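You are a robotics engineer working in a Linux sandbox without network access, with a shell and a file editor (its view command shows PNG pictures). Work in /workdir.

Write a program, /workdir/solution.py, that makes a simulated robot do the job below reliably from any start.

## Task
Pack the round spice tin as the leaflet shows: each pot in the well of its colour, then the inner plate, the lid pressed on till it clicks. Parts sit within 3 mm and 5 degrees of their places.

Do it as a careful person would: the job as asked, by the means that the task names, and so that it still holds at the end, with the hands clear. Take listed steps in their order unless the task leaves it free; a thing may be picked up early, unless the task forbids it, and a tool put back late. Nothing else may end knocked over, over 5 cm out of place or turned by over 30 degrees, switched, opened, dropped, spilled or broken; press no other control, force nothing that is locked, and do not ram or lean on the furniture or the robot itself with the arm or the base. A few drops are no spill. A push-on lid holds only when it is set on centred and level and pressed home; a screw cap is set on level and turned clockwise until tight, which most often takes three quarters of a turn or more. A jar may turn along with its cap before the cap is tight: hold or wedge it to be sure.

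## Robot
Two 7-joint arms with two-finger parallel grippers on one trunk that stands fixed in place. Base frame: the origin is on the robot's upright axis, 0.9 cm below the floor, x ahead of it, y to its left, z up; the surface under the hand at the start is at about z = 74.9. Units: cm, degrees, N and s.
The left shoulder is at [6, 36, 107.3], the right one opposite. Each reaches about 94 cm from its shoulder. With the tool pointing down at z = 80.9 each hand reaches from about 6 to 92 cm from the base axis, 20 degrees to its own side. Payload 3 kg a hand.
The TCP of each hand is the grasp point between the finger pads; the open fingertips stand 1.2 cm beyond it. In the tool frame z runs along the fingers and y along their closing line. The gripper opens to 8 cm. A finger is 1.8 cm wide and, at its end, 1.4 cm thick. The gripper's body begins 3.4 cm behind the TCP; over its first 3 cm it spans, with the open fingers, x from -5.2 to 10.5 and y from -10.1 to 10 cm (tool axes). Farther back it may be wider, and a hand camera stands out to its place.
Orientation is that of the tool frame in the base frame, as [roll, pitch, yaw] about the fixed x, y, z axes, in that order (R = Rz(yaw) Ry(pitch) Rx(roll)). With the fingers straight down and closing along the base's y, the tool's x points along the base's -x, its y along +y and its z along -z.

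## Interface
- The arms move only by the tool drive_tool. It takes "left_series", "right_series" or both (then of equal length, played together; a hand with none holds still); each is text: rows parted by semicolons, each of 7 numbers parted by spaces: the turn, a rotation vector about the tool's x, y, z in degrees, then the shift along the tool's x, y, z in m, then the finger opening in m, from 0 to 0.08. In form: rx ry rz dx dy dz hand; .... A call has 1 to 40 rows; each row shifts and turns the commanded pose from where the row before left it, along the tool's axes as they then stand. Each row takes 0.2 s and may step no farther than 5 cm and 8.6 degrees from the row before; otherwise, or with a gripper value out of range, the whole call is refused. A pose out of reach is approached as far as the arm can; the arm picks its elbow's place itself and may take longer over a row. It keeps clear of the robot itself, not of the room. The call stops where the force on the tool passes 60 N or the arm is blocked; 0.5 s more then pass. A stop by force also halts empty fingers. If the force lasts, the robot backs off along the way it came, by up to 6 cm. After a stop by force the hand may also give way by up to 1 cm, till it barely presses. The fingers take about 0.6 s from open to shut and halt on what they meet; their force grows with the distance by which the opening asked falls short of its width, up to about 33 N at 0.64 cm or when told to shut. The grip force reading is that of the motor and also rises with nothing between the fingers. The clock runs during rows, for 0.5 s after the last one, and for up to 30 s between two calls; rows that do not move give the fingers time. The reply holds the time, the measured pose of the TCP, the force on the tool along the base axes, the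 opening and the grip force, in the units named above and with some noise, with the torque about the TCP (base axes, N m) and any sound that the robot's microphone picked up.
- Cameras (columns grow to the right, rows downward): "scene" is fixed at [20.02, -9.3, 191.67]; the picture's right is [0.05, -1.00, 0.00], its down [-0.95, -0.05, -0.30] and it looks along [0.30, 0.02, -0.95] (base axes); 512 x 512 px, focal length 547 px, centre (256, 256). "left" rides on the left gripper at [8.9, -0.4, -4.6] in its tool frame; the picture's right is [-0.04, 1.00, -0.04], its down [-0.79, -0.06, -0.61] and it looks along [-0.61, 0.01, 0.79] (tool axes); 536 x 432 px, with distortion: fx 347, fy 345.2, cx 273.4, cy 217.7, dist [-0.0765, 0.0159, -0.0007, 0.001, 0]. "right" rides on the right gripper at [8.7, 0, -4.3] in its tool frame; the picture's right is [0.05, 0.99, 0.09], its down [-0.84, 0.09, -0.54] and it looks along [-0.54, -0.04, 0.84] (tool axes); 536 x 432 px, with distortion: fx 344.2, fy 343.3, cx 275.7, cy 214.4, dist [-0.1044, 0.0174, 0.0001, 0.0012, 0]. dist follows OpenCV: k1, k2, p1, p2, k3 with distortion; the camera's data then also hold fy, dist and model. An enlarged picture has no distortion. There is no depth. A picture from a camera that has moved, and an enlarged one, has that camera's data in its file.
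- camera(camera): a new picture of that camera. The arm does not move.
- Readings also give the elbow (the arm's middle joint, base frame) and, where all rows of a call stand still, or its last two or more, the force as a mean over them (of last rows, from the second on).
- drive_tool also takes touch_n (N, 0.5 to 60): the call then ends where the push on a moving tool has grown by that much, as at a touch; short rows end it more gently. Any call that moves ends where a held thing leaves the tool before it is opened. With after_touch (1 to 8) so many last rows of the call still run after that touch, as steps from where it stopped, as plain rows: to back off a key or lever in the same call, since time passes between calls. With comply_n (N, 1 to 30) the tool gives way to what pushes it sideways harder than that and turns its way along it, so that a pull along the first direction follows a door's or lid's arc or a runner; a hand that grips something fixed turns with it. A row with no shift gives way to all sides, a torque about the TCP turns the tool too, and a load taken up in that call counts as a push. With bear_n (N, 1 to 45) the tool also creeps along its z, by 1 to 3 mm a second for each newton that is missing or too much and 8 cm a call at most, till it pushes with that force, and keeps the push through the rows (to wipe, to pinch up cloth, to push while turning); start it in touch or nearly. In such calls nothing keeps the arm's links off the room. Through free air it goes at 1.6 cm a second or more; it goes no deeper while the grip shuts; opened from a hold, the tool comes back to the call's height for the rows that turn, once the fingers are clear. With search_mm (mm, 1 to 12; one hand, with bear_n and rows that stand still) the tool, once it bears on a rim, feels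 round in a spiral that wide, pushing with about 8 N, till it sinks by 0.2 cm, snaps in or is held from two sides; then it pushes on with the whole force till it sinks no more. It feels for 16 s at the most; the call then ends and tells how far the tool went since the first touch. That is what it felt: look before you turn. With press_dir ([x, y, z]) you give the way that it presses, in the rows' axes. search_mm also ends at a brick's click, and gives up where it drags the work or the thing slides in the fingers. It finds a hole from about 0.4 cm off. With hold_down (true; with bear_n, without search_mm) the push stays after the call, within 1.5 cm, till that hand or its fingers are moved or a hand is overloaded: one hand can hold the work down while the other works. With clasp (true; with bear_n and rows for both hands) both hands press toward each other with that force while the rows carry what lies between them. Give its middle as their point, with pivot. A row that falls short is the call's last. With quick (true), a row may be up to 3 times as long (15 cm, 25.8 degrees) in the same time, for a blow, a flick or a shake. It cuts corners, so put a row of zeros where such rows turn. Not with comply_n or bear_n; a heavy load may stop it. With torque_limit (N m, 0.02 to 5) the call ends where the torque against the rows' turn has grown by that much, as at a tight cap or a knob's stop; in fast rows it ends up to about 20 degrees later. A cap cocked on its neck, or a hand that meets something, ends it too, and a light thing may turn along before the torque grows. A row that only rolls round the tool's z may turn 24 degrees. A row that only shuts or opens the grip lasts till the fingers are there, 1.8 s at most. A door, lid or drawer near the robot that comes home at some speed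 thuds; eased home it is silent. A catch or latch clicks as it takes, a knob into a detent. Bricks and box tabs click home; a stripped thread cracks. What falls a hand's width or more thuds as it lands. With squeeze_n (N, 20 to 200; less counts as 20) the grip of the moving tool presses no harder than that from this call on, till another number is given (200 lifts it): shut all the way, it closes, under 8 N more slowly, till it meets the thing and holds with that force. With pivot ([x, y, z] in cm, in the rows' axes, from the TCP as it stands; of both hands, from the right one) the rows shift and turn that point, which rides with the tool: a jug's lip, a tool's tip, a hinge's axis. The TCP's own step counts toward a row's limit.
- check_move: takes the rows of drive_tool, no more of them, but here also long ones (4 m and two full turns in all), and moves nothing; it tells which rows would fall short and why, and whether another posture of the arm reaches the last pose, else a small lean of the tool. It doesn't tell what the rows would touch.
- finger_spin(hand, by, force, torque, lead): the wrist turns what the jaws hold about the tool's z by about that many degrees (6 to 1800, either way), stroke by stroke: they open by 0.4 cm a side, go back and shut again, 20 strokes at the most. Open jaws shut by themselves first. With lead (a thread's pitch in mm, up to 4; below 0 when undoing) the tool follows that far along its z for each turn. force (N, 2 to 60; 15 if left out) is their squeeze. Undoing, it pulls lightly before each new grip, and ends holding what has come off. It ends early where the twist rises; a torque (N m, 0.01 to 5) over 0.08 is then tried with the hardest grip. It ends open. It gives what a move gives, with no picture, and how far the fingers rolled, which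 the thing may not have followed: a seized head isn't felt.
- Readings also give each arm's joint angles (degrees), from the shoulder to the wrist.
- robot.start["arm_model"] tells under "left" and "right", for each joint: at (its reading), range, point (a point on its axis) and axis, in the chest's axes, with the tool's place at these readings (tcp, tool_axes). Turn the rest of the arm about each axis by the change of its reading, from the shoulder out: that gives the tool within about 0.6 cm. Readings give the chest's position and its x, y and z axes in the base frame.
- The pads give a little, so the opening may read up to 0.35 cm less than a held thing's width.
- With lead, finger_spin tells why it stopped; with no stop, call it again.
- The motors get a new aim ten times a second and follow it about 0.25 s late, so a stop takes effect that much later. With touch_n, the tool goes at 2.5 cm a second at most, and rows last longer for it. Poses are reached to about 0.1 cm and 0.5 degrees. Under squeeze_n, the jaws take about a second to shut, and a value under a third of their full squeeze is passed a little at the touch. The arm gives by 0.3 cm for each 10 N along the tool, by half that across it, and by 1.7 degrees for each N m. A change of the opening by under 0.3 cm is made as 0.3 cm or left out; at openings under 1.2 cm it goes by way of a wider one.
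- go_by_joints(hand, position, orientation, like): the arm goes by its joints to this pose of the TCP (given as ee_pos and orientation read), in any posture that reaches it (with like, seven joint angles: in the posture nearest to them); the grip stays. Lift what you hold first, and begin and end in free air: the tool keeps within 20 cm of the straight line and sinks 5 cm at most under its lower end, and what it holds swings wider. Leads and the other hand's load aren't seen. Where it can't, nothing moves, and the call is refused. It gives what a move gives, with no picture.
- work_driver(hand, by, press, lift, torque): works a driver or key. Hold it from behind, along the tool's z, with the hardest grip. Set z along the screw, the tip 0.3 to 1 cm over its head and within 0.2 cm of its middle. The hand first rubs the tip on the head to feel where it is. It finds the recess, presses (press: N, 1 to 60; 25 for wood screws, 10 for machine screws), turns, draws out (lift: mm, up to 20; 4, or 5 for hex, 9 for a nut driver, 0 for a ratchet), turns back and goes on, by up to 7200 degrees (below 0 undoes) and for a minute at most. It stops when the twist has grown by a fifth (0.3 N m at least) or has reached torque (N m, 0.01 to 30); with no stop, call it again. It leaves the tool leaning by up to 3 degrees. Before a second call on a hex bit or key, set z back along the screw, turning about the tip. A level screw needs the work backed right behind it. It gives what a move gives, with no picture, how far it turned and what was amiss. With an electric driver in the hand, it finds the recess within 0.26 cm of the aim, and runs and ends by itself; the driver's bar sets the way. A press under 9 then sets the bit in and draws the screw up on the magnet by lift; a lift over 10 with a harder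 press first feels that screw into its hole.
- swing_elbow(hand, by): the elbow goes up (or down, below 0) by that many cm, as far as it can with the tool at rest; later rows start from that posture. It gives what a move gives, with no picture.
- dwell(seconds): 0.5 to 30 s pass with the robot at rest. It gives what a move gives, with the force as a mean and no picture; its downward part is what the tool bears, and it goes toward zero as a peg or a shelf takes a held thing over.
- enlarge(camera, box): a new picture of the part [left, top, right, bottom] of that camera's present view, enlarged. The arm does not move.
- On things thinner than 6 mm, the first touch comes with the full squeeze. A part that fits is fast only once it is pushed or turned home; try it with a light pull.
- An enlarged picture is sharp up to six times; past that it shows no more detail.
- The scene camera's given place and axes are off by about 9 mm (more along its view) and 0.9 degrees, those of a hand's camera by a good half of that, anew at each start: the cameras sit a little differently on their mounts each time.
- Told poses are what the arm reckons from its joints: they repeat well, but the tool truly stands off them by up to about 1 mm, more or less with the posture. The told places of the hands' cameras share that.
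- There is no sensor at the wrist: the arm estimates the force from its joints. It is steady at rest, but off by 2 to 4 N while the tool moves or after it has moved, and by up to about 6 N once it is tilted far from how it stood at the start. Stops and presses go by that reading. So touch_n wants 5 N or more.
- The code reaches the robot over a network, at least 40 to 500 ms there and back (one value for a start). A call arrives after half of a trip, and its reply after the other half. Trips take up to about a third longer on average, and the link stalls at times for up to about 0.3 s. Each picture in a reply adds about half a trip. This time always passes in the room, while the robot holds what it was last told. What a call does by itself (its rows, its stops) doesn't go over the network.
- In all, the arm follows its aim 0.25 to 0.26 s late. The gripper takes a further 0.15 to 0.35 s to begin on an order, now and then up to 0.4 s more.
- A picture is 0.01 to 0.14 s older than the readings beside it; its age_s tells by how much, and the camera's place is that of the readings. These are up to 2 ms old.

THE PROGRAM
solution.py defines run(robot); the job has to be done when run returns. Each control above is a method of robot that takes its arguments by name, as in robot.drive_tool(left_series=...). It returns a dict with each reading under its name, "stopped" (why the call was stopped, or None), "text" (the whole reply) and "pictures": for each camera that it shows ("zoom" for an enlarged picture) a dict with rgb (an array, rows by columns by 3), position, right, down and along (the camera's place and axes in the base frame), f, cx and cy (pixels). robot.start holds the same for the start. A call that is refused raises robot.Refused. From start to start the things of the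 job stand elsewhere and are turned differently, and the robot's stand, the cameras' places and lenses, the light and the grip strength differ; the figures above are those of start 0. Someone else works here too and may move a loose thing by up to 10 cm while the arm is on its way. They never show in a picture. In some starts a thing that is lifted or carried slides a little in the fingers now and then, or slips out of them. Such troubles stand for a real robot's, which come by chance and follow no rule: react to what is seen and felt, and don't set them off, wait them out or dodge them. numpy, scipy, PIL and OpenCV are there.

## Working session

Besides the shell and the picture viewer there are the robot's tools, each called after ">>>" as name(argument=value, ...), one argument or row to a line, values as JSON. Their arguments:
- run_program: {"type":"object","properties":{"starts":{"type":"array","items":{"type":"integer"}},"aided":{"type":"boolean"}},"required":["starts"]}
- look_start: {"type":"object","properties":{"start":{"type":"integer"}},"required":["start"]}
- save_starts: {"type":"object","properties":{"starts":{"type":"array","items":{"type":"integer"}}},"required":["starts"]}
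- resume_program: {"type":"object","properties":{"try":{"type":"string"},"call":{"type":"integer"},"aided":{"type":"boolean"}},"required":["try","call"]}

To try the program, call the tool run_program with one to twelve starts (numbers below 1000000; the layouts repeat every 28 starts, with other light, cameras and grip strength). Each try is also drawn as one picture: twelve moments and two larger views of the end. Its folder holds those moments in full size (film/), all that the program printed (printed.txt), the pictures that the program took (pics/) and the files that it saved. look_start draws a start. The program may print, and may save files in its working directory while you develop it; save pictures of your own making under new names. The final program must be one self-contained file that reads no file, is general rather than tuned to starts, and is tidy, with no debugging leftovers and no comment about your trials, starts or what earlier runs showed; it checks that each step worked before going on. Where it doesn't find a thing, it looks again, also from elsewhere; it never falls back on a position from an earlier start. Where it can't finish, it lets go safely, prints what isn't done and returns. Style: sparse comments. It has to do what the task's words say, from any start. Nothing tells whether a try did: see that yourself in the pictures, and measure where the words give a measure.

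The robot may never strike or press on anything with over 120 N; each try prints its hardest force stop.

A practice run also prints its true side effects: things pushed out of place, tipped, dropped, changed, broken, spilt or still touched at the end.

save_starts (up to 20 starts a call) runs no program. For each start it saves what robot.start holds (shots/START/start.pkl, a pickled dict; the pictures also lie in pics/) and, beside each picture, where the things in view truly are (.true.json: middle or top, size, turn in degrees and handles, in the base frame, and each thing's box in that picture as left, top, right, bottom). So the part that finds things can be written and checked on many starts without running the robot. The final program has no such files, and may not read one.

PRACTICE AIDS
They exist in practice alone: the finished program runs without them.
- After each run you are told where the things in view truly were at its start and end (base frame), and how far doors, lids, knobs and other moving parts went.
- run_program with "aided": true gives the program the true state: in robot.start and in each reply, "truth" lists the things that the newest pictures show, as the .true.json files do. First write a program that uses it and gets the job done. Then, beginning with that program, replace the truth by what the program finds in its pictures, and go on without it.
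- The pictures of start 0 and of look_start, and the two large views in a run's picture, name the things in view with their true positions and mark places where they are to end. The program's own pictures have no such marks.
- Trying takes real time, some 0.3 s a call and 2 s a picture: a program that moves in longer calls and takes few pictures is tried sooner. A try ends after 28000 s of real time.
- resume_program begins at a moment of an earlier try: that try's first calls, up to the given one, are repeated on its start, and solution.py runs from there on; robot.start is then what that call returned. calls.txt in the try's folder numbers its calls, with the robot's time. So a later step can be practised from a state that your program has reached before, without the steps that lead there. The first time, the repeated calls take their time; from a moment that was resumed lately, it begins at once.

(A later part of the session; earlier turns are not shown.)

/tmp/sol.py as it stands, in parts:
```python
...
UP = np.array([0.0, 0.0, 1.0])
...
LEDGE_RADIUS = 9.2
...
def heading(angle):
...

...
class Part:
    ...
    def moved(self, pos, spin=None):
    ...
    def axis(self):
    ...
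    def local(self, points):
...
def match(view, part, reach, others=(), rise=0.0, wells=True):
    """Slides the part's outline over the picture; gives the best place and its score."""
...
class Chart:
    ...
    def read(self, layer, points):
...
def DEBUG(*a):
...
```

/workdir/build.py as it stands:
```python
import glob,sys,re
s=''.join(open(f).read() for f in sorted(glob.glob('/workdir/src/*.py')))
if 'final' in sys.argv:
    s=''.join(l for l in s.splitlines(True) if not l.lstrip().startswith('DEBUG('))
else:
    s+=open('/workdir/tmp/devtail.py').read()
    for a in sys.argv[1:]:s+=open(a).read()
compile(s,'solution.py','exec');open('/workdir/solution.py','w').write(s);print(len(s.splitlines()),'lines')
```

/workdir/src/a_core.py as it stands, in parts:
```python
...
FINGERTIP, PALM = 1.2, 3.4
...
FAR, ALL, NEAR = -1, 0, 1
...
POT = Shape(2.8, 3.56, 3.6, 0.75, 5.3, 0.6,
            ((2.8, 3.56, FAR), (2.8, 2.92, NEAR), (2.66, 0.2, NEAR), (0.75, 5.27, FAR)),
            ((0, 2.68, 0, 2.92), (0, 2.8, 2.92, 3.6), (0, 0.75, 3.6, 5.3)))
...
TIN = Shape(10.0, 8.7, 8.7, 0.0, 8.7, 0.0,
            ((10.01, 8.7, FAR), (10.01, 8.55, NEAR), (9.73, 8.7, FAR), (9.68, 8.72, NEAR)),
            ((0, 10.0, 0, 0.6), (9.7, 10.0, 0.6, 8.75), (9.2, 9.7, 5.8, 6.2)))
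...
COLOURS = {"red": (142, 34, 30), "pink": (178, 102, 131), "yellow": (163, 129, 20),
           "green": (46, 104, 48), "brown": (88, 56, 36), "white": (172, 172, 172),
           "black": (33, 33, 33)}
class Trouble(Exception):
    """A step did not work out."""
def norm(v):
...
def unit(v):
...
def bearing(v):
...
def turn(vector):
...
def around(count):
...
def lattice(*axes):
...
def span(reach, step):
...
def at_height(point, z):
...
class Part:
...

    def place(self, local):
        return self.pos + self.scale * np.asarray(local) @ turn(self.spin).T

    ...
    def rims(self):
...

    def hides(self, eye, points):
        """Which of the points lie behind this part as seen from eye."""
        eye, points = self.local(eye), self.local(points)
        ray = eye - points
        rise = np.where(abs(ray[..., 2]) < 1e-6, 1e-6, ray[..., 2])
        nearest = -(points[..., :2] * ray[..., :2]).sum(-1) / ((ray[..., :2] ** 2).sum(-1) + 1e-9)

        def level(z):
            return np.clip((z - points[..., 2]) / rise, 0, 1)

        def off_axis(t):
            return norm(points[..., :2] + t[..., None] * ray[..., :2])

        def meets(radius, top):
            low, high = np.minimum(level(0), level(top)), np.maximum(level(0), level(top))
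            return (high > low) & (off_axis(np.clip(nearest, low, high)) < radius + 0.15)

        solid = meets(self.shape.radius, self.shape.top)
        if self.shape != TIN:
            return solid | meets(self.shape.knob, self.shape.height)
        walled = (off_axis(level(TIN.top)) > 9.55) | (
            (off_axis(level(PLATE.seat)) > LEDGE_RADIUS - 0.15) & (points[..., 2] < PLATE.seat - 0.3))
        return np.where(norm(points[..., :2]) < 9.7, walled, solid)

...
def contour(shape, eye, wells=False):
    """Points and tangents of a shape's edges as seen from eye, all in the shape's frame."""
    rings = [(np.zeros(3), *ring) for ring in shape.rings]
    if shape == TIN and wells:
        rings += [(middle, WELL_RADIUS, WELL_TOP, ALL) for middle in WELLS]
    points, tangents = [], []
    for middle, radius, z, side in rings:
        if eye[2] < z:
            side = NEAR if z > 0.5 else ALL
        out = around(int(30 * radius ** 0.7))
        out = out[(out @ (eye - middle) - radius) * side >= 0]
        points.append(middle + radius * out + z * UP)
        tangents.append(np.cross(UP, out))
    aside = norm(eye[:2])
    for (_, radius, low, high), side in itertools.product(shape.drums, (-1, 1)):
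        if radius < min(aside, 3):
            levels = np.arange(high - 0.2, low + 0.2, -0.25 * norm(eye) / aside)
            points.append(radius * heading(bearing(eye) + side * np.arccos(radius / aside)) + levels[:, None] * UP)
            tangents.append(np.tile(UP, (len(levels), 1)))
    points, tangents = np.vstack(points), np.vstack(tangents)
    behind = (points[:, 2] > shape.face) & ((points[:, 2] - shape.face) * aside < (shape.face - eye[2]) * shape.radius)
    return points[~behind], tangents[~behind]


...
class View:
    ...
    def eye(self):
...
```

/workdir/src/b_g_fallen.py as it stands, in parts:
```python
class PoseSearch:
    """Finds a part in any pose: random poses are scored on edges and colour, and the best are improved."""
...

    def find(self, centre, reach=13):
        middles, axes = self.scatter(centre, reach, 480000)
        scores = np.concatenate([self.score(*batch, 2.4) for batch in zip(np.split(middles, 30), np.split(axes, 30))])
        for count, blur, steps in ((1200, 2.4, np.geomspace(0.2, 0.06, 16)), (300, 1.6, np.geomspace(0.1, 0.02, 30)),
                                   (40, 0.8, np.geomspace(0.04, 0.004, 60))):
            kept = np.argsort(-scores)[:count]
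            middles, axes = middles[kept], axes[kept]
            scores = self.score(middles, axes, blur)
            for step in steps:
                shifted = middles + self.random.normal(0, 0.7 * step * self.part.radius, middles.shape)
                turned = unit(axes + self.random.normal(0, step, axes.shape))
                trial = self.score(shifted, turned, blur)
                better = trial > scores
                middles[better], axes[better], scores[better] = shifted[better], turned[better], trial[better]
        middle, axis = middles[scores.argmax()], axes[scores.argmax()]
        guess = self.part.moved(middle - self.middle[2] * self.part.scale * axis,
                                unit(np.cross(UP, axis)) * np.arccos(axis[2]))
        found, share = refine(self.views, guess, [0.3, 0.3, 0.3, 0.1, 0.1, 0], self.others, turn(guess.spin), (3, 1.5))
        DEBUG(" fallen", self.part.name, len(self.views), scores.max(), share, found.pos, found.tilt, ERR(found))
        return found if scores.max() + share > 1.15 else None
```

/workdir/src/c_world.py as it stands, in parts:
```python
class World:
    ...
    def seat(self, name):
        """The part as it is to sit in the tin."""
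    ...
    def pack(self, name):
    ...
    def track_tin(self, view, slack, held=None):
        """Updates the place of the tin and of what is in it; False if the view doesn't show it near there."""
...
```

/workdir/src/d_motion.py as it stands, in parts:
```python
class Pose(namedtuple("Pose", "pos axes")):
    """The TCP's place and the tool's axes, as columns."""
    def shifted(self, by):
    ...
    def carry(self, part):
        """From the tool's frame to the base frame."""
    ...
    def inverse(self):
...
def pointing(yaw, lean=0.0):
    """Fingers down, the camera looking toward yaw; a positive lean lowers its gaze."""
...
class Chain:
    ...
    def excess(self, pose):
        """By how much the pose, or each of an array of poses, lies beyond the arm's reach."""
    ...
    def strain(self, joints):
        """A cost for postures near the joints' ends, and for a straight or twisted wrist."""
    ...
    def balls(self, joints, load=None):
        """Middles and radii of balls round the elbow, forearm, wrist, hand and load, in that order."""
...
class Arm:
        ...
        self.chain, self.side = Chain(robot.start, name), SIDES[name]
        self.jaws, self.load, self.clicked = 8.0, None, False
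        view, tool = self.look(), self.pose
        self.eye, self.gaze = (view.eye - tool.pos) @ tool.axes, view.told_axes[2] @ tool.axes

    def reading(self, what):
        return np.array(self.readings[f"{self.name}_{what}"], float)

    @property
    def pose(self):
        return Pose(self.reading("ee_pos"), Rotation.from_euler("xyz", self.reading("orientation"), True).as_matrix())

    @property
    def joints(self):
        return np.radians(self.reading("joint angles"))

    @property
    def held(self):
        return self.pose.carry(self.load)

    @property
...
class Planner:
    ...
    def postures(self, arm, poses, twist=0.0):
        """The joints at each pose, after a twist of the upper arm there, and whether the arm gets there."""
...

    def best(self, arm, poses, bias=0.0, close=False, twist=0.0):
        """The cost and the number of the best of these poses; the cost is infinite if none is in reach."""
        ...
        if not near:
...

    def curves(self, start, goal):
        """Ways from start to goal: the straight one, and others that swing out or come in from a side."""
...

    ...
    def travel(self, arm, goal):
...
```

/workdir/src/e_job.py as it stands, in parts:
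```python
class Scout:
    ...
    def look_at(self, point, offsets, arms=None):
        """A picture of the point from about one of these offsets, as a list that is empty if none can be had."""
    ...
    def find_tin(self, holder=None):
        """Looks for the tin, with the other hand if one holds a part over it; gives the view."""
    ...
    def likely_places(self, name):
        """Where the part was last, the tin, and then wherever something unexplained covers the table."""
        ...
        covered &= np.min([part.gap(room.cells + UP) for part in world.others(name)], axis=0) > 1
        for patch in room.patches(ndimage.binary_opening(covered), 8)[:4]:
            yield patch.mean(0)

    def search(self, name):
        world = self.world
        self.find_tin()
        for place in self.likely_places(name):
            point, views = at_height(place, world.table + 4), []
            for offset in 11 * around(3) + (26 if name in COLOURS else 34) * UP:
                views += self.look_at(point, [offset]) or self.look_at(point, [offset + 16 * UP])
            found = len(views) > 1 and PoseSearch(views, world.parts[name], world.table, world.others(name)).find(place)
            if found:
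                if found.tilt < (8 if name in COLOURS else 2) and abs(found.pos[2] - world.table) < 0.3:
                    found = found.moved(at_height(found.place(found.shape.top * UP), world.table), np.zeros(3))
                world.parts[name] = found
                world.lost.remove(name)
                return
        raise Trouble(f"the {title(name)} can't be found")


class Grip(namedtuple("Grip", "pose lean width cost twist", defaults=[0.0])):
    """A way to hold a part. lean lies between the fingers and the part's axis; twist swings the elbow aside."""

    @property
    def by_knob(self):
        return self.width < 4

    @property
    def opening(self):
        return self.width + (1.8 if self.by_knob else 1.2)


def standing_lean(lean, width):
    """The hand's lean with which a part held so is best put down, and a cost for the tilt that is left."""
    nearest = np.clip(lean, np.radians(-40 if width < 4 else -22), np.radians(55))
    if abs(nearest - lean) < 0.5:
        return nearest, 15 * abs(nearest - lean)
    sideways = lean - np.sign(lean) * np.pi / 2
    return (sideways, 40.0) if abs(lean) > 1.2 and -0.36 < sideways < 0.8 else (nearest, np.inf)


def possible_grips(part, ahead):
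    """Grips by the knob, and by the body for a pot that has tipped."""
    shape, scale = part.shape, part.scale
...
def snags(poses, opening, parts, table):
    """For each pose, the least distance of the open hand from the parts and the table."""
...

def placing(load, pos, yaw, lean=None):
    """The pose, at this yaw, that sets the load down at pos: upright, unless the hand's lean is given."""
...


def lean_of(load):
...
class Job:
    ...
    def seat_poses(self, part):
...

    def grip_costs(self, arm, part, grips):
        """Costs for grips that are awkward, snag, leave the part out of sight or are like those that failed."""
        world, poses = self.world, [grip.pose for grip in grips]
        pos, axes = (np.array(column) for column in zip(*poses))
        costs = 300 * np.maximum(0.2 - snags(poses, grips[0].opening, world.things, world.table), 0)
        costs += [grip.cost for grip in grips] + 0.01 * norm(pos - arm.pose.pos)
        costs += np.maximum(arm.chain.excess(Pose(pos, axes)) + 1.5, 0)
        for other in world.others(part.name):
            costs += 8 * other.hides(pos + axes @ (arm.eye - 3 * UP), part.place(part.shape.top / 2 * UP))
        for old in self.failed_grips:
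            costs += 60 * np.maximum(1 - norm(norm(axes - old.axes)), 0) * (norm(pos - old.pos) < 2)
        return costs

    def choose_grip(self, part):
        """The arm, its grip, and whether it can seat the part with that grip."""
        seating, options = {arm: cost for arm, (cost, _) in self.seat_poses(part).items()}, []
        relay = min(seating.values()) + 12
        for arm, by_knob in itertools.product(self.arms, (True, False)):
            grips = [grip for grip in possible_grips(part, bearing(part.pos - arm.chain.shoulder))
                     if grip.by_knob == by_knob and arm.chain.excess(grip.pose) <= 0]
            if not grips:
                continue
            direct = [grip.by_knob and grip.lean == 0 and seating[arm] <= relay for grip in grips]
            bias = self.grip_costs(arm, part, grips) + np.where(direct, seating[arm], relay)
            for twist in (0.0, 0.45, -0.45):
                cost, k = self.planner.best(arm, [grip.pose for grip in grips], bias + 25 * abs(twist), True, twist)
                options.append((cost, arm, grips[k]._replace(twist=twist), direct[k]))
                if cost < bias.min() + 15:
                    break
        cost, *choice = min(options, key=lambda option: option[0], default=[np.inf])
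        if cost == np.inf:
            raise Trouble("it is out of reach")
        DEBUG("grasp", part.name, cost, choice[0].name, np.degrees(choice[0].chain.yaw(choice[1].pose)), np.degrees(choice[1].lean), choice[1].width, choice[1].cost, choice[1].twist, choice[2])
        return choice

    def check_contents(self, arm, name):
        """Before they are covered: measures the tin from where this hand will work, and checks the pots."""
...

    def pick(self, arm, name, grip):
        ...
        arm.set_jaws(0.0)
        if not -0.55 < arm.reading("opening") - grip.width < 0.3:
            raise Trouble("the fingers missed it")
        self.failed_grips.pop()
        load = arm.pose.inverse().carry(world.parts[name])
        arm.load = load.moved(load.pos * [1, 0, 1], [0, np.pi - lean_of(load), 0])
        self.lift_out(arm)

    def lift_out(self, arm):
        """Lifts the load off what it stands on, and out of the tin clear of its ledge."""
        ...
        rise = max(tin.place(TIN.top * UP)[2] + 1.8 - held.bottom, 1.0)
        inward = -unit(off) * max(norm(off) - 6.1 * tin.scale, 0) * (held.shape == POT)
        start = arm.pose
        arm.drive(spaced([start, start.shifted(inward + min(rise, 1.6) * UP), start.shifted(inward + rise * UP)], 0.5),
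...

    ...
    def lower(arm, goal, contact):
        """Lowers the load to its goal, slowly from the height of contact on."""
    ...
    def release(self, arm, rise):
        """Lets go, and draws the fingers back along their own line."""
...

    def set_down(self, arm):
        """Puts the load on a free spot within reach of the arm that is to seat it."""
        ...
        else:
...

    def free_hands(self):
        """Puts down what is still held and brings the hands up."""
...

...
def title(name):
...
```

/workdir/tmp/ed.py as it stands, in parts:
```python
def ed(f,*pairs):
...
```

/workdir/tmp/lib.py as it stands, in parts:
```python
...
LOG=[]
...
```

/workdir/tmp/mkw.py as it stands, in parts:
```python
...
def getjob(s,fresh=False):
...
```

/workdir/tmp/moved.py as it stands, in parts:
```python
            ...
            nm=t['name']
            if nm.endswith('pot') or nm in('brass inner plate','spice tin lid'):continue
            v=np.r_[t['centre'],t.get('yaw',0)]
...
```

```bash
cd /workdir/tmp && cat mkw.py lg; grep -nE "INJECT|TROUBLE|grasp|fallen|relay" ../runs/014_start23/log.txt | cut -c1-170 | sed -n 1,50p
```

```text
# world after the survey of a recorded run, with the current code -> job (kinematic only)
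from lib import *
class Still:
    class Refused(Exception):pass
    def __init__(s,st):s.start=st
    def camera(s,camera):return {}
def getjob(s,fresh=False):
    st,rec=pickle.load(open(f'/workdir/runs/{s}/rec.pkl','rb'));job=Job(Still(st));f=f'/workdir/tmp/w_{s}.pkl'
    if fresh or not os.path.exists(f):
        T,V,W=load(s);W.find_parts(V[:12]);lf=Ground(V[:12],W.table).find_leaflet(W.things)
        n=int([l for l in open(f'/workdir/runs/{s}/log.txt') if l[4:8]=='tin '][0].split()[0]);V=[v for v in V if v.call<=n]
        W.room=Room(Ground([v for v in V if v.eye[2]>W.table+38],W.table),W.things,lf);W.wells=name_wells(V,W.parts['tin']);W.leaflet=lf
        pickle.dump((W,T),open(f,'wb'))
    W,T=pickle.load(open(f,'rb'));job.world=job.planner.world=job.scout.world=W
    for a in job.arms:
        r=job.planner.rests[a];q=a.chain.follow(np.radians([0,-28,0,116,0,92,0]),Pose(np.tile(r.pos,(1,5,1)),np.tile(r.axes,(1,5,1,1))))[0][0,-1]
        a.readings.update({a.name+'_ee_pos':r.pos,a.name+'_orientation':Rotation.from_matrix(r.axes).as_euler('xyz',True),a.name+'_joint angles':np.degrees(q)})
    return job,W,T
#!/bin/bash
# lg run from to [grep -v pattern]
awk -v a=$2 -v b=$3 '($1+0>=a && $1+0<=b)' /workdir/runs/$1/log.txt | grep -Ev "${4:-route}" | sed 's/; the commanded pose[^[]*//; s/stopped in //; s/the force on the tool changed by as much as was asked/TOUCH/; s/  drive left/L/; s/  drive right/R/; s/ (left hand)//; s/ (right hand)//' | cut -c1-180
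84: 63 grasp black 5.42 right 7.50 0.00 1.46 0.00 0.00 True
108: 81 grasp white 0.99 left 4.10 0.00 1.46 0.00 0.00 True
134:100 grasp red 0.44 left -69.55 0.00 1.46 0.00 0.00 True
157:117 grasp pink 0.91 left -168.52 0.00 1.46 0.00 0.00 True
170:126 INJECT pink [3.34 6.32 15.23]
174:129 TROUBLE pink it slipped out of the fingers
190:139  fallen pink 3 1.04 0.84 [60.59 22.66 80.01] 139.33 err[0.05 0.04 0.16] tilt 140
191:139 grasp pink 353.11 left 37.29 135.00 5.44 44.01 0.00 False
201:147  relay 2.18 [72.58 25.35 78.76] 44.93
223:162  fallen pink 3 1.27 0.77 [73.09 25.89 77.70] 90.33 err[0.14 -0.00 0.09] tilt 90
224:162 grasp pink 53.08 left -121.66 -90.00 5.44 40.00 0.00 False
233:169  relay 1.36 [71.44 24.84 77.66] -0.23
254:183  fallen pink 3 1.21 0.77 [72.92 26.01 77.66] 90.51 err[0.06 -0.03 0.04] tilt 90
255:183 grasp pink 53.15 left -143.12 -90.00 5.44 40.00 0.00 False
264:190  relay 1.29 [71.44 24.84 77.71] 0.09
287:206  fallen pink 3 1.22 0.83 [72.93 25.94 77.66] 89.74 err[0.06 0.01 0.17] tilt 90
288:206 grasp pink 53.16 left -143.51 -90.00 5.44 40.00 0.00 False
300:215  relay 1.29 [71.47 24.86 77.75] 0.16
323:231  fallen pink 3 1.20 0.76 [73.00 26.06 77.67] 90.11 err[0.05 -0.00 0.16] tilt 90
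324:231 grasp pink 53.16 left -142.70 -90.00 5.44 40.00 0.00 False
336:240  relay 1.28 [71.44 24.83 77.65] -0.11
358:255  fallen pink 3 1.22 0.79 [73.09 25.99 77.70] 89.96 err[0.12 -0.04 0.10] tilt 90
359:255 grasp pink 53.16 left -143.53 -90.00 5.44 40.00 0.00 False
368:262  relay 1.28 [71.44 24.84 77.52] 0.34
390:277  fallen pink 3 1.21 0.74 [73.03 26.05 77.66] 90.05 err[0.09 -0.02 0.06] tilt 90
391:277 grasp pink 53.16 left -142.31 -90.00 5.44 40.00 0.00 False
403:286  relay 1.28 [71.47 24.86 77.66] 0.15
426:302  fallen pink 3 1.22 0.80 [72.93 25.94 77.67] 90.26 err[0.06 -0.01 0.06] tilt 90
427:302 grasp pink 53.16 left -143.21 -90.00 5.44 40.00 0.00 False
436:309  relay 1.29 [71.41 24.81 77.71] 0.14
459:325  fallen pink 3 1.23 0.79 [72.90 25.94 77.68] 89.94 err[0.06 -0.03 0.08] tilt 90
460:325 grasp pink 53.16 left -142.49 -90.00 5.44 40.00 0.00 False
467:329 TROUBLE pink it isn't where it was
```

```bash
cd /workdir/tmp && cat > r1.py <<'E'
from mkw import *
job,W,T=getjob('014_start23')
for n in ('black','white','red'):W.pack(n)
for b in range(0,360,60):
    ax=heading(np.radians(b));p=W.parts['pink']=W.parts['pink'].moved(np.array([72,25,W.table+2.75*W.scale])-1.8*ax,np.cross(UP,ax)*np.pi/2)
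    arm=job.arms[0];out=[]
    for bk in (True,False):
        gs=[g for g in possible_grips(p,0) if g.by_knob==bk and arm.chain.excess(g.pose)<=0]
        if not gs:continue
        sn=snags([g.pose for g in gs],gs[0].opening,W.things,W.table);c=job.grip_costs(arm,p,gs)
        for l in sorted({g.lean for g in gs}):
            ks=[k for k,g in enumerate(gs) if g.lean==l]
            cost,k=job.planner.best(arm,[gs[k].pose for k in ks],c[ks],True)
            out.append('%s%d: %.0f(%.0f sn%.1f)'%('K' if bk else 'B',np.degrees(l),cost,c[ks[k]],sn[ks[k]]))
    print(b,' '.join(out))
E
python3 r1.py
```

```text
0 K-90: 45(45 sn0.3) K70: 6(5 sn0.4) K80: 8(7 sn0.3) K90: 41(41 sn0.3) B-110: 646(641 sn-1.8) B-100: 389(389 sn-0.9) B-90: 257(257 sn-0.5) B55: 566(565 sn-1.7) B70: 5(5 sn0.3) B80: 8(7 sn0.5) B90: 41(41 sn0.6) B105: 45(41 sn0.4) B119: 141(120 sn-0.1) B135: 476(430 sn-1.1)
60 K-90: 41(41 sn0.3) K-48: 4(4 sn0.4) K-40: 2(2 sn0.3) K35: 1380(1379 sn-4.4) K45: 845(844 sn-2.6) K55: 262(262 sn-0.7) K70: 5(5 sn0.3) K80: 8(7 sn0.4) K90: 41(41 sn0.3) B-110: 165(165 sn-0.2) B-100: 129(129 sn-0.1) B-90: 90(89 sn0.1) B-48: 9(8 sn0.3) B-40: 7(7 sn0.5) B35: 1302(1301 sn-4.1) B45: 749(749 sn-2.3) B55: 151(151 sn-0.3) B70: 5(5 sn0.3) B80: 8(7 sn0.4) B90: 41(41 sn0.6) B105: 45(45 sn0.6) B119: 220(220 sn-0.4) B135: 617(617 sn-1.7)
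120 K-90: 956(721 sn-2.1) K-48: 57(56 sn0.0) K-40: 55(52 sn0.0) K35: 1392(1387 sn-4.4) K45: 848(844 sn-2.6) K55: 456(454 sn-1.3) K70: 76(76 sn-0.0) K80: 12(12 sn0.4) K90: 45(45 sn0.3) B-110: inf(555 sn-1.5) B-100: inf(602 sn-1.7) B-90: inf(642 sn-1.8) B-48: 223(222 sn-0.5) B-40: 223(221 sn-0.5) B35: 1315(1309 sn-4.1) B45: 753(749 sn-2.3) B55: 355(354 sn-1.0) B70: 129(129 sn-0.2) B80: 12(11 sn0.2) B90: 45(45 sn0.6) B105: 45(45 sn0.6) B119: 46(45 sn0.5) B135: 324(324 sn-0.7)
180 K-90: 44(41 sn0.2) K-48: 884(844 sn-2.6) K-40: 982(897 sn-2.8) K35: inf(1618 sn-5.2) K45: 1125(1091 sn-3.4) K55: 816(804 sn-2.4) K70: 824(820 sn-2.5) K80: 662(662 sn-2.0) K90: 573(573 sn-1.6) B-110: 41(41 sn0.3) B-100: 41(41 sn0.5) B-90: 41(41 sn0.6) B-48: 428(394 sn-1.1) B-40: 539(456 sn-1.3) B35: inf(1610 sn-5.2) B45: 1023(1008 sn-3.1) B55: 689(678 sn-2.0) B70: 646(642 sn-1.9) B80: 376(376 sn-1.0) B90: 277(277 sn-0.6) B105: 45(45 sn0.6) B119: 45(45 sn0.6)
240 K-90: 45(45 sn0.3) K-48: 605(605 sn-1.8) K-40: 814(774 sn-2.4) K35: inf(1610 sn-5.2) K45: 1089(1083 sn-3.4) K55: 581(578 sn-1.7) K70: 147(147 sn-0.3) K80: 73(73 sn-0.0) K90: 45(45 sn0.3) B-110: 41(41 sn0.3) B-100: 41(41 sn0.5) B-90: 41(41 sn0.6) B-48: 512(512 sn-1.5) B-40: 703(703 sn-2.1) B35: inf(1610 sn-5.2) B45: 1005(1000 sn-3.1) B55: 389(379 sn-1.0) B70: 129(129 sn-0.2) B80: 96(95 sn-0.1) B90: 90(89 sn0.1) B105: 45(45 sn0.6) B119: 45(45 sn0.6) B135: 46(46 sn0.6)
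300 K-90: 45(45 sn0.3) K-48: 33(33 sn0.1) K-40: 774(774 sn-2.4) K45: inf(1112 sn-3.5) K55: inf(368 sn-1.0) K70: inf(5 sn0.3) K80: inf(7 sn0.3) K90: inf(65 sn0.1) B-110: 165(165 sn-0.2) B-100: 45(45 sn0.2) B-90: 45(45 sn0.6) B-48: 291(291 sn-0.7) B-40: 331(331 sn-0.9) B35: inf(1611 sn-5.2) B45: inf(936 sn-2.9) B55: inf(565 sn-1.7) B70: inf(78 sn-0.0) B80: inf(322 sn-0.8) B90: inf(319 sn-0.7) B105: 131(119 sn-0.0) B119: 256(255 sn-0.5) B135: 273(272 sn-0.6)
```

```bash
cd /workdir/tmp && cat ed.py && cat > e1.py <<'E'
from ed import *
ed('a_core.py','''        if eye[2] < z:
            side = NEAR if z > 0.5 else ALL
''','''        if eye[2] < z:
            side = NEAR if z > min(ring[2] for ring in rings) else ALL
''','''    def hides(self, eye, points):''','''    def skin(self):
        """Points spread densely over a part that is made of full drums."""
        rings = [(radius, z) for _, radius, low, high in self.shape.drums for z in np.arange(low, high, 0.2)]
        rings += [(out, z) for _, radius, *ends in self.shape.drums for z in ends for out in np.arange(radius, 0, -0.2)]
        return self.place(np.vstack([radius * around(int(30 * radius)) + z * UP for radius, z in rings]))

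    def hides(self, eye, points):''')
ed('b_g_fallen.py','''    def find(self, centre, reach=13):
''','''    def find(self, centre, reach=13):
        """How well the best pose near centre fits, and the part in that pose."""
''','''        return found if scores.max() + share > 1.15 else None''','''        return scores.max() + share, found''')
between('e_job.py','    def search(self, name):','def placing(load','''    def search(self, name):
        world, best, found = self.world, 1.15, None
        self.find_tin()
        for place in self.likely_places(name):
            point, views = at_height(place, world.table + 4), []
            for offset in 11 * around(3) + (26 if name in COLOURS else 34) * UP:
                views += self.look_at(point, [offset]) or self.look_at(point, [offset + 16 * UP])
            if len(views) > 1:
                merit, part = PoseSearch(views, world.parts[name], world.table, world.others(name)).find(place)
                if merit > best:
                    best, found = merit, part
            if best > 1.45:
                break
        if not found:
            raise Trouble(f"the {title(name)} can't be found")
        if found.tilt < (8 if name in COLOURS else 2) and abs(found.pos[2] - world.table) < 0.3:
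            found = found.moved(at_height(found.place(found.shape.top * UP), world.table), np.zeros(3))
        world.parts[name] = found
        world.lost.remove(name)


# A way to hold a part. An upright grip takes it by the knob, along its axis; twist swings the elbow aside.
Grip = namedtuple("Grip", "pose width opening cost upright twist", defaults=[False, 0.0])


def standing_lean(lean, width):
    """The hand's lean with which a part held so is best put down, and a cost for the tilt that is left."""
    low, high = np.radians([-40 if width < 3 else -22, 55])
    nearest = np.clip(lean, low, high)
    if abs(nearest - lean) < 0.5:
        return nearest, 15 * abs(nearest - lean)
    sideways = lean - np.sign(lean) * np.pi / 2
    nearest = np.clip(sideways, -0.36, 0.8)
    return nearest, 40 + 30 * abs(nearest - sideways)


def square_grips(part, ahead):
    """Grips that close square to the part's axis: by the knob, and by the body for a pot that has tipped."""
    shape, scale = part.shape, part.scale
    # The fingertips stay off the face, and the palm will stay above the tin's rim.
    gap = max(0.35, (TIN.top - shape.seat - shape.face) * scale - FINGERTIP - PALM + 0.35)
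    frame = turn(unit(np.cross(UP, part.axis)) * np.radians(part.tilt))
    yaws = (bearing(part.axis) if part.tilt > 5 else ahead) + np.radians(np.arange(0, 360, 15))
    for lean in np.radians([0, -8, 8, -15, 15, -25, 25, -33, 35, -40, 45, -48, 55, 70, 80,
                            -90, 90, -100, 105, -110, 120, 135]):
        if shape != POT and not -0.15 < lean < 0.8:
            continue
        drop = FINGERTIP * abs(np.cos(lean)) + 0.9 * abs(np.sin(lean))
        holds = [(shape.face * scale + gap + drop, shape.knob, 0.45, 1.8)] if abs(lean) < 1.6 else []
        if part.tipped:
            holds.append((2.0 * scale, shape.radius, 0.9, 1.2))
        for (level, radius, shallow, play), yaw in itertools.product(holds, yaws):
            axes, width = frame @ pointing(yaw, lean), 2 * radius * scale
            cost = standing_lean(lean, width)[1] + 4 * (1 + axes[2, 2])
            for short in (0, 1) if axes[2, 2] < -0.55 else ():
                pose = Pose(part.pos + level * part.axis - short * shallow * axes[:, 2], axes)
                yield Grip(pose, width, width + play, cost + 4 * short, radius == shape.knob and lean == 0)


def pinches(pot):
    """Grips across whatever sticks up of a pot that lies in a tight spot."""
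    middle = pot.place(POT.top / 2 * UP)
    skin = pot.skin() - middle
    for yaw, lean in itertools.product(np.radians(np.arange(0, 360, 10)), np.radians([-15, 0, 15, 30, 45])):
        axes = pointing(bearing(pot.axis) + yaw, lean)
        points = skin @ axes
        for aside, tip in itertools.product(span(1, 0.5), span(2, 0.4)):
            depth = np.minimum(0.9 - abs(points[:, 0] - aside), tip - points[:, 2])
            if (depth > 0.4).sum() < 10:
                continue
            between = points[depth > 0]
            low, high = between[:, 1].min(), between[:, 1].max()
            width = high - low
            # It holds where the pot doesn't narrow toward the pads' middles, and the pads press on one line.
            taper = width - np.ptp(points[depth > 0.4, 1])
            line = between[between[:, 1] > high - 0.1].mean(0) - between[between[:, 1] < low + 0.1].mean(0)
            skew = norm(line[::2]) / width
            if 3 < width < 7 and taper < 0.4 and skew < 0.5:
                pose = Pose(middle + axes @ [aside, (low + high) / 2, tip - FINGERTIP], axes)
                yield Grip(pose, width, width + 0.9, 55 + 80 * taper + 40 * skew + 5 * abs(lean) - 3 * tip)


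def possible_grips(part, chain):
    grips = [*square_grips(part, bearing(part.pos - chain.shoulder)), *(pinches(part) if part.tipped else ())]
    return [grip for grip in grips if chain.excess(grip.pose) <= 0]


def snags(poses, openings, parts, table):
    """For each pose, the least distance of the open hand from the parts and the table."""
    boxes = [(side, (-0.9, 0.9), sorted([0, side * thick]), reach)
             for side in (-1, 1) for thick, reach in ((1.4, (-1, FINGERTIP)), (2.4, (-PALM, -1.5)))]
    boxes += [(0, (-3.2, 3.2), (-10.1, 10.1), (-10, -PALM)), (0, (-5.2, 11.3), (-3, 3), (-10, -PALM))]
    pos, axes = (np.array(column) for column in zip(*poses))
    parts, gaps = [part for part in parts if part.gap(pos).min() < 14], []
    for side, *box in boxes:
        origins = (pos + side * np.reshape(openings, (-1, 1)) / 2 * axes[..., 1])[:, None]
        corners = origins + lattice(*(np.linspace(*ends, 3) for ends in box)).reshape(-1, 3) @ axes.swapaxes(1, 2)
        gaps.append(corners[..., 2].min(1) - table)
        for part in parts:
            beyond = abs((part.rims() - origins) @ axes - np.mean(box, axis=1)) - np.ptp(box, axis=1) / 2
            gaps += [part.gap(corners, True).min(1), beyond.max(-1).min(1)]
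    return np.min(gaps, axis=0)


''')
between('e_job.py','    def grip_costs(self','    def check_contents','''    def grip_costs(self, arm, part, grips):
        """Costs for grips that are awkward, snag, leave the part out of sight or are like those that failed."""
        others, poses = self.world.others(part.name), [grip.pose for grip in grips]
        pos, axes = (np.array(column) for column in zip(*poses))
        gaps = snags(poses, [grip.opening for grip in grips], [part, *others], self.world.table)
        costs = 300 * np.maximum(0.2 - gaps, 0) + [grip.cost for grip in grips] + 0.01 * norm(pos - arm.pose.pos)
        costs += np.maximum(arm.chain.excess(Pose(pos, axes)) + 1.5, 0)
        for other in others:
            costs += 8 * other.hides(pos + axes @ (arm.eye - 3 * UP), part.place(part.shape.top / 2 * UP))
        for old in self.failed_grips:
            costs += 60 * np.maximum(1 - norm(norm(axes - old.axes)), 0) * (norm(pos - old.pos) < 2)
        return costs

    def choose_grip(self, part):
        """The arm, its grip, and whether it can seat the part with that grip."""
        seating, options = {arm: cost for arm, (cost, _) in self.seat_poses(part).items()}, []
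        relay = min(seating.values()) + 12
        for arm in self.arms:
            grips = possible_grips(part, arm.chain)
            if not grips:
                continue
            direct = [grip.upright and seating[arm] <= relay for grip in grips]
            bias = self.grip_costs(arm, part, grips) + np.where(direct, seating[arm], relay)
            bias[bias > bias.min() + 200] = np.inf
            for twist in (0.0, 0.45, -0.45):
                cost, k = self.planner.best(arm, [grip.pose for grip in grips], bias + 25 * abs(twist), True, twist)
                options.append((cost, arm, grips[k]._replace(twist=twist), direct[k]))
                if cost < bias.min() + 15:
                    break
        cost, *choice = min(options, key=lambda option: option[0], default=[np.inf])
        if cost == np.inf:
            raise Trouble("it is out of reach")
        DEBUG("grasp", part.name, cost, choice[0].name, np.degrees(choice[0].chain.yaw(choice[1].pose)), choice[1].pose.axes[:, 2], part.axis @ choice[1].pose.axes, choice[1].width, choice[1].cost, choice[1].twist, choice[2])
        return choice

''')
ed('a_core.py','''    def place(self, local):''','''    @property
    def tipped(self):
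        return self.shape == POT and self.tilt > 30

    def place(self, local):''')
between('d_motion.py','    def best(self, arm','    def curves','''    def costs(self, arm, poses, bias=0.0, close=False, twist=0.0):
        """The bias plus the cost of standing at each of these poses, which is infinite out of reach."""
        chain, other, costs = arm.chain, self.other(arm), np.zeros(len(poses)) + bias
        costs[[chain.excess(pose) > 0 for pose in poses]] = np.inf
        near = np.flatnonzero(costs < np.inf)
        if len(near):
            joints, reached = self.postures(arm, [poses[k] for k in near], twist)
            crowding = self.crowding(arm, *chain.balls(joints, arm.load),
                                     other.joints if other.load else self.resting[other], close)
            effort = chain.strain(joints) + 0.2 * abs(joints - arm.joints)[:, 6]
            costs[near] += np.where(reached, crowding + effort, np.inf)
        return costs

    def best(self, *args, **options):
        """The least of those costs, and the number of its pose."""
        costs = np.append(self.costs(*args, **options), np.inf)
        return costs.min(), costs.argmin()

''')
E
python3 e1.py; grep -n "by_knob\|grip\.lean" ../src/*.py; grep -h " fallen" ../runs/01[34]*/log.txt | grep -E "plate|lid"; for s in 21 22 23 24 25; do grep -E "INJECT|fallen|grasp" ../runs/014_start$s/log.txt | cut -c1-110 | awk '/INJECT/{f=1} f' | head -9; echo; done
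```

```text
def ed(f,*pairs):
    p='/workdir/src/'+f;s=open(p).read()
    for a,b in zip(pairs[::2],pairs[1::2]):
        assert s.count(a)==1,(s.count(a),a)
        s=s.replace(a,b)
    open(p,'w').write(s)
def between(f,a,b,new):
    p='/workdir/src/'+f;s=open(p).read()
    assert s.count(a)==1,(s.count(a),a)
    i=s.index(a);j=s.index(b,i+1) if b else len(s)
    open(p,'w').write(s[:i]+new+s[j:])
296  fallen plate 3 1.46 0.82 [64.89 6.56 74.99] 1.15 err[-0.03 0.08 -0.04] tilt 0
117 INJECT brown [-3.31 10.34 15.43]
130  fallen brown 3 0.80 0.43 [49.10 8.12 78.57] 166.03 err[-2.27 -18.31 -0.15] tilt 140
130 grasp brown 637.86 left -167.77 135.00 5.48 44.60 0.00 False
141  fallen brown 3 0.81 0.50 [48.74 7.69 77.79] 154.82 err[-2.20 -18.39 -0.76] tilt 140
141 grasp brown 841.51 left -190.93 135.00 5.48 40.40 0.00 False
152  fallen brown 3 0.78 0.43 [48.56 7.69 77.77] 151.56 err[-2.24 -18.39 -0.71] tilt 140
152 grasp brown 853.93 right 221.85 135.00 5.48 40.35 0.00 False
168  fallen brown 3 0.79 0.47 [48.68 7.79 77.74] 153.74 err[-2.19 -18.41 -0.79] tilt 140
168 grasp brown 863.80 left -197.29 135.00 5.48 40.38 0.00 False

136 INJECT pink [-1.76 -7.55 15.22]
149  fallen pink 3 1.00 0.78 [69.46 -22.07 77.82] 116.09 err[0.01 -0.15 0.20] tilt 114
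149 grasp pink 278.23 right -103.76 120.00 5.39 44.01 0.00 False
163  fallen pink 3 1.02 0.75 [69.48 -22.09 77.76] 115.93 err[0.02 -0.16 0.15] tilt 114
163 grasp pink 307.02 right 76.20 -110.00 5.39 44.02 0.00 False
179  fallen pink 3 1.01 0.77 [69.48 -22.12 77.78] 116.04 err[0.01 -0.09 0.16] tilt 114
179 grasp pink 348.62 right -103.41 120.00 5.39 44.01 0.00 False
193  fallen pink 3 1.00 0.78 [69.49 -22.11 77.77] 116.16 err[0.03 -0.09 0.15] tilt 114
193 grasp pink 367.93 right 76.38 -110.00 5.39 44.02 0.00 False

126 INJECT pink [3.34 6.32 15.23]
139  fallen pink 3 1.04 0.84 [60.59 22.66 80.01] 139.33 err[0.05 0.04 0.16] tilt 140
139 grasp pink 353.11 left 37.29 135.00 5.44 44.01 0.00 False
162  fallen pink 3 1.27 0.77 [73.09 25.89 77.70] 90.33 err[0.14 -0.00 0.09] tilt 90
162 grasp pink 53.08 left -121.66 -90.00 5.44 40.00 0.00 False
183  fallen pink 3 1.21 0.77 [72.92 26.01 77.66] 90.51 err[0.06 -0.03 0.04] tilt 90
183 grasp pink 53.15 left -143.12 -90.00 5.44 40.00 0.00 False
206  fallen pink 3 1.22 0.83 [72.93 25.94 77.66] 89.74 err[0.06 0.01 0.17] tilt 90
206 grasp pink 53.16 left -143.51 -90.00 5.44 40.00 0.00 False

 61 INJECT white [0.57 -2.83 15.39]
 76  fallen white 3 1.30 0.67 [69.51 0.17 76.38] 2.20 err[0.02 0.07 0.05] tilt 0
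 76 grasp white 0.20 left 60.60 0.00 1.45 0.00 0.00 True
 92 grasp green 14.02 left -184.68 35.00 1.45 0.72 0.00 False
106 grasp green 0.36 left -63.33 0.00 1.45 0.00 0.00 True
123 grasp red 14.32 left -175.76 25.00 1.45 0.37 0.00 False
137 grasp red 0.36 left -4.44 0.00 1.45 0.00 0.00 True
144 INJECT red [-1.25 -7.82 15.30]
157  fallen red 3 0.91 0.77 [65.67 -3.76 79.58] 140.94 err[0.00 -0.04 0.18] tilt 140

125 INJECT green [6.75 -5.07 14.95]
139  fallen green 3 0.88 0.81 [61.17 -18.60 76.71] 89.91 err[0.05 -0.22 -0.19] tilt 90
139 grasp green 358.19 right -22.92 90.00 5.32 44.00 0.00 False
155  fallen green 3 0.92 0.80 [61.19 -18.59 76.76] 90.07 err[0.07 -0.23 -0.14] tilt 90
155 grasp green 351.48 right 157.36 -90.00 5.32 44.00 0.00 False
169  fallen green 3 0.93 0.81 [61.17 -18.60 76.71] 89.71 err[0.06 -0.23 -0.17] tilt 90
169 grasp green 416.62 right -22.84 80.00 1.42 10.74 0.00 False
181  fallen green 3 0.92 0.78 [61.18 -18.57 76.75] 90.09 err[0.06 -0.20 -0.15] tilt 90
181 grasp green 404.80 right -22.67 90.00 5.32 44.00 0.00 False
```

```bash
cd /workdir/tmp && cat > e2.py <<'E'
from ed import *
ed('e_job.py','''        if not -0.55 < arm.reading("opening") - grip.width < 0.3:
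            raise Trouble("the fingers missed it")
        self.failed_grips.pop()
        load = arm.pose.inverse().carry(world.parts[name])
        arm.load = load.moved(load.pos * [1, 0, 1], [0, np.pi - lean_of(load), 0])
        self.lift_out(arm)
''','''        if not 0.65 * grip.width < arm.reading("opening") < grip.width + 0.3:
            raise Trouble("the fingers missed it")
        arm.load = load = arm.pose.inverse().carry(world.parts[name])
        if abs(load.axis[1]) < 0.1:
            arm.load = load.moved(load.pos * [1, 0, 1], [0, np.pi - lean_of(load), 0])
        self.lift_out(arm)
        self.failed_grips.pop()
''','''        inward = -unit(off) * max(norm(off) - 6.1 * tin.scale, 0) * (held.shape == POT)
''','''        overlap = norm((held.rims() - tin.pos)[:, :2]).max() - (LEDGE_RADIUS - 0.3) * tin.scale
        inward = -unit(off) * max(overlap, 0) * (held.shape == POT)
''')
between('e_job.py','    def set_down(self','    def free_hands','''    def righting_cost(self, pot):
        """A cost for how hard it would be to stand the pot up from where it lies."""
        costs = [60.0]
        for arm in self.arms:
            grips = [grip for grip in square_grips(pot, 0.0) if grip.cost < (30 if pot.tilt < 115 else 50)]
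            if grips:
                bias = self.grip_costs(arm, pot, grips) - [grip.cost for grip in grips]
                bias[bias > min(costs)] = np.inf
                costs.append(self.planner.best(arm, [grip.pose for grip in grips], bias, True)[0])
        return min(costs)

    def choose_spot(self, arm):
        """The pose that puts the load on a free spot within reach of the arm that is to seat it."""
        world, part, width = self.world, arm.held, arm.reading("opening")
        lean = standing_lean(lean_of(arm.load), width)[0] if abs(arm.load.axis[1]) < 0.6 else 0.0
        tipped = Pose(part.pos, pointing(0.0, lean)).carry(arm.load).tipped
        seating = self.seat_poses(part)
        finisher = min(seating, key=lambda other: seating[other][0])
        spots, others = world.room.cells[::2, ::2].reshape(-1, 3), world.others(part.name)
        space = np.min([world.room.space[::2, ::2].ravel()] + [p.gap(spots + UP) for p in others], axis=0) - part.radius
        costs = 0.06 * norm(spots - part.pos) + 0.04 * norm(spots - world.seat(part.name).pos)
        costs += np.maximum(7 + 5 * tipped - space, 0) + 0.5 * np.maximum(15 - world.room.gap(spots + 8 * UP), 0)
        for chain in (arm.chain, finisher.chain):
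            costs += np.maximum(abs(norm((spots - chain.shoulder)[:, :2]) - 60) - 14, 0)
        costs[(space < 1.5) | (finisher.chain.excess(Pose(spots + 3 * UP, pointing(0.0))) > -1.5)] = np.inf
        chosen, turns = np.argsort(costs)[:120:4], span(3, 0.5)
        poses = [placing(arm.load, spot, yaw, lean) for spot in spots[chosen] for yaw in turns]
        bias = np.repeat(costs[chosen], len(turns)) + 20 * np.maximum(1.5 - snags(poses, width + 1, others, -np.inf), 0)
        costs = self.planner.costs(arm, poses, bias, close=True)
        if costs.min() == np.inf:
            raise Trouble("there is no free spot to put it on")
        best, pose = np.inf, None
        for k in np.argsort(costs)[:60]:
            if costs[k] < best - 3:
                cost = costs[k] + (self.righting_cost(poses[k].carry(arm.load)) if tipped else 0)
                best, pose = min((best, pose), (cost, poses[k]), key=lambda option: option[0])
        DEBUG(" relay", best, pose.pos, np.degrees(lean), pose.carry(arm.load).tilt)
        return pose

    def set_down(self, arm):
        world, name, pose = self.world, arm.load.name, self.choose_spot(arm)
        upright = pose.carry(arm.load).tilt < 5
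        self.planner.travel(arm, pose.shifted(2.5 * UP))
        self.lower(arm, pose, 0.4 if upright else 1.2)
        self.release(arm, 7)
        if upright:
            world.parts[name] = world.parts[name].moved(at_height(world.parts[name].pos, world.table), np.zeros(3))
        else:
            world.lost.add(name)

''')
E
python3 e2.py; cat > r2.py <<'E'
from mkw import *
import re
for s in ['014_start%d'%k for k in (22,23,24,25)]:
    job,W,T=getjob(s);_,V,_=load(s)
    L=open(f'/workdir/runs/{s}/log.txt').read().split('\n')
    for l in L:
        m=re.match(r' *(\d+)  placed (\w+)',l)
        if m:W.pack(m[2])
        m=re.match(r' *(\d+)  fallen (\w+) .*tilt (\d+)',l)
        if m and int(m[3])>30:break
    n,name=int(m[1]),m[2];vs=[v for v in V if v.call<=n][-4:]
    for v in vs:v.camera=W.cameras[v.hand]
    W.track_tin(vs[0],1)
    merit,p=PoseSearch(vs[1:],W.parts[name],W.table,W.others(name)).find(W.parts['tin'].pos);W.parts[name]=p
    t=time.time();LOG.clear();arm,g,d=job.choose_grip(p);print(s,merit,p.tilt,W.parts['tin'].local(p.place(1.8*UP)),len(list(pinches(p))),'%.1fs'%(time.time()-t));print('  ',LOG[-1],snags([g.pose],g.opening,W.things,W.table),g.pose.pos-p.place(1.8*UP))
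    arm.load=g.pose.inverse().carry(p);arm.readings[arm.name+'_opening']=g.width;t=time.time();job.choose_spot(arm);print('  ',LOG[-1],'%.1fs'%(time.time()-t))
    pickle.dump((W,name),open(f'f_{s}.pkl','wb'))
E
python3 r2.py | sed 's/np.float64//g; s/array//g' | sed -E 's/([0-9]\.[0-9]{2})[0-9]+/\1/g'
```

```text
014_start22 1.75 116.20 [ 2.96 -5.87  4.07] 5329 7.5s
   ('grasp', 'pink', (134.46), 'right', (86.35), ([ 0.,  0., -1.]), ([-0.88, -0.16,  0.44]), (5.37), (96.65), 0.0, False) [0.14] [0.05 0.48 1.61]
   (' relay', (7.44), ([ 43.9 , -10.82,  77.55]), (-20.62), (95.85)) 0.8s
014_start23 1.83 139.52 [2.99 5.39 3.97] 5455 9.5s
   ('grasp', 'pink', (71.15), 'left', (37.97), ([ 0.,  0., -1.]), ([ 0.65, -0.  ,  0.76]), (5.21), (58.16), 0.0, False) [0.33] [0.01 0.01 1.61]
   (' relay', (12.33), ([40.96, -5.42, 78.86]), (45.83), (93.69)) 4.1s
014_start24 1.64 140.96 [-3.4  -5.34  3.95] 5510 10.4s
   ('grasp', 'red', (78.96), 'left', (-114.99), ([ 0.,  0., -1.]), ([0.62, 0.11, 0.78]), (5.31), (65.98), 0.0, False) [0.36] [-0.11  0.04  1.62]
   (' relay', (7.46), ([44.55,  4.34, 78.3 ]), (45.83), (95.52)) 0.8s
014_start25 1.71 89.70 [ 3.21 -5.56  3.34] 5684 10.4s
   ('grasp', 'green', (170.21), 'right', (-32.84), ([ 0.,  0., -1.]), ([ 0.98, -0.17, -0.01]), (5.12), (91.57), 0.0, False) [-0.02] [-0.94  0.35  2.  ]
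   (' relay', (8.75), ([66.41,  4.84, 78.02]), (-0.29), (90.00)) 1.0s
```

```bash
cd /workdir && cat > tmp/cfg.py <<'E'

NPOT,ZONE=2,6
DISCS=[['plate'],['lid']][int(_time.time()*1000)%2]
E
cd tmp && cat > r3.py <<'E'
from mkw import *
s='014_start20';job,W,T=getjob(s);_,V,_=load(s);vs=V[-3:]
for v in vs:v.camera=W.cameras[v.hand]
for n in list(COLOURS)+['plate']:W.pack(n)
m,p=PoseSearch(vs,W.parts['lid'],W.table,W.others('lid')).find(W.parts['lid'].pos);print(m,p.pos,p.tilt,W.table,vs[-1].truth['spice tin lid'])
E
python3 r3.py; cd ..; python3 build.py tmp/cfg.py tmp/inj.py
```

```text
2.5505693810398675 [61.85  5.37 73.73] 0.07265540871754406 73.73015421827205 {'name': 'spice tin lid', 'centre': [61.8, 5.4, 75.2], 'size': [20.4, 20.4, 3.3], 'yaw': 13.0, 'tilt': 0, 'foot_top_z': [73.6, 76.9]}
1970 lines
```

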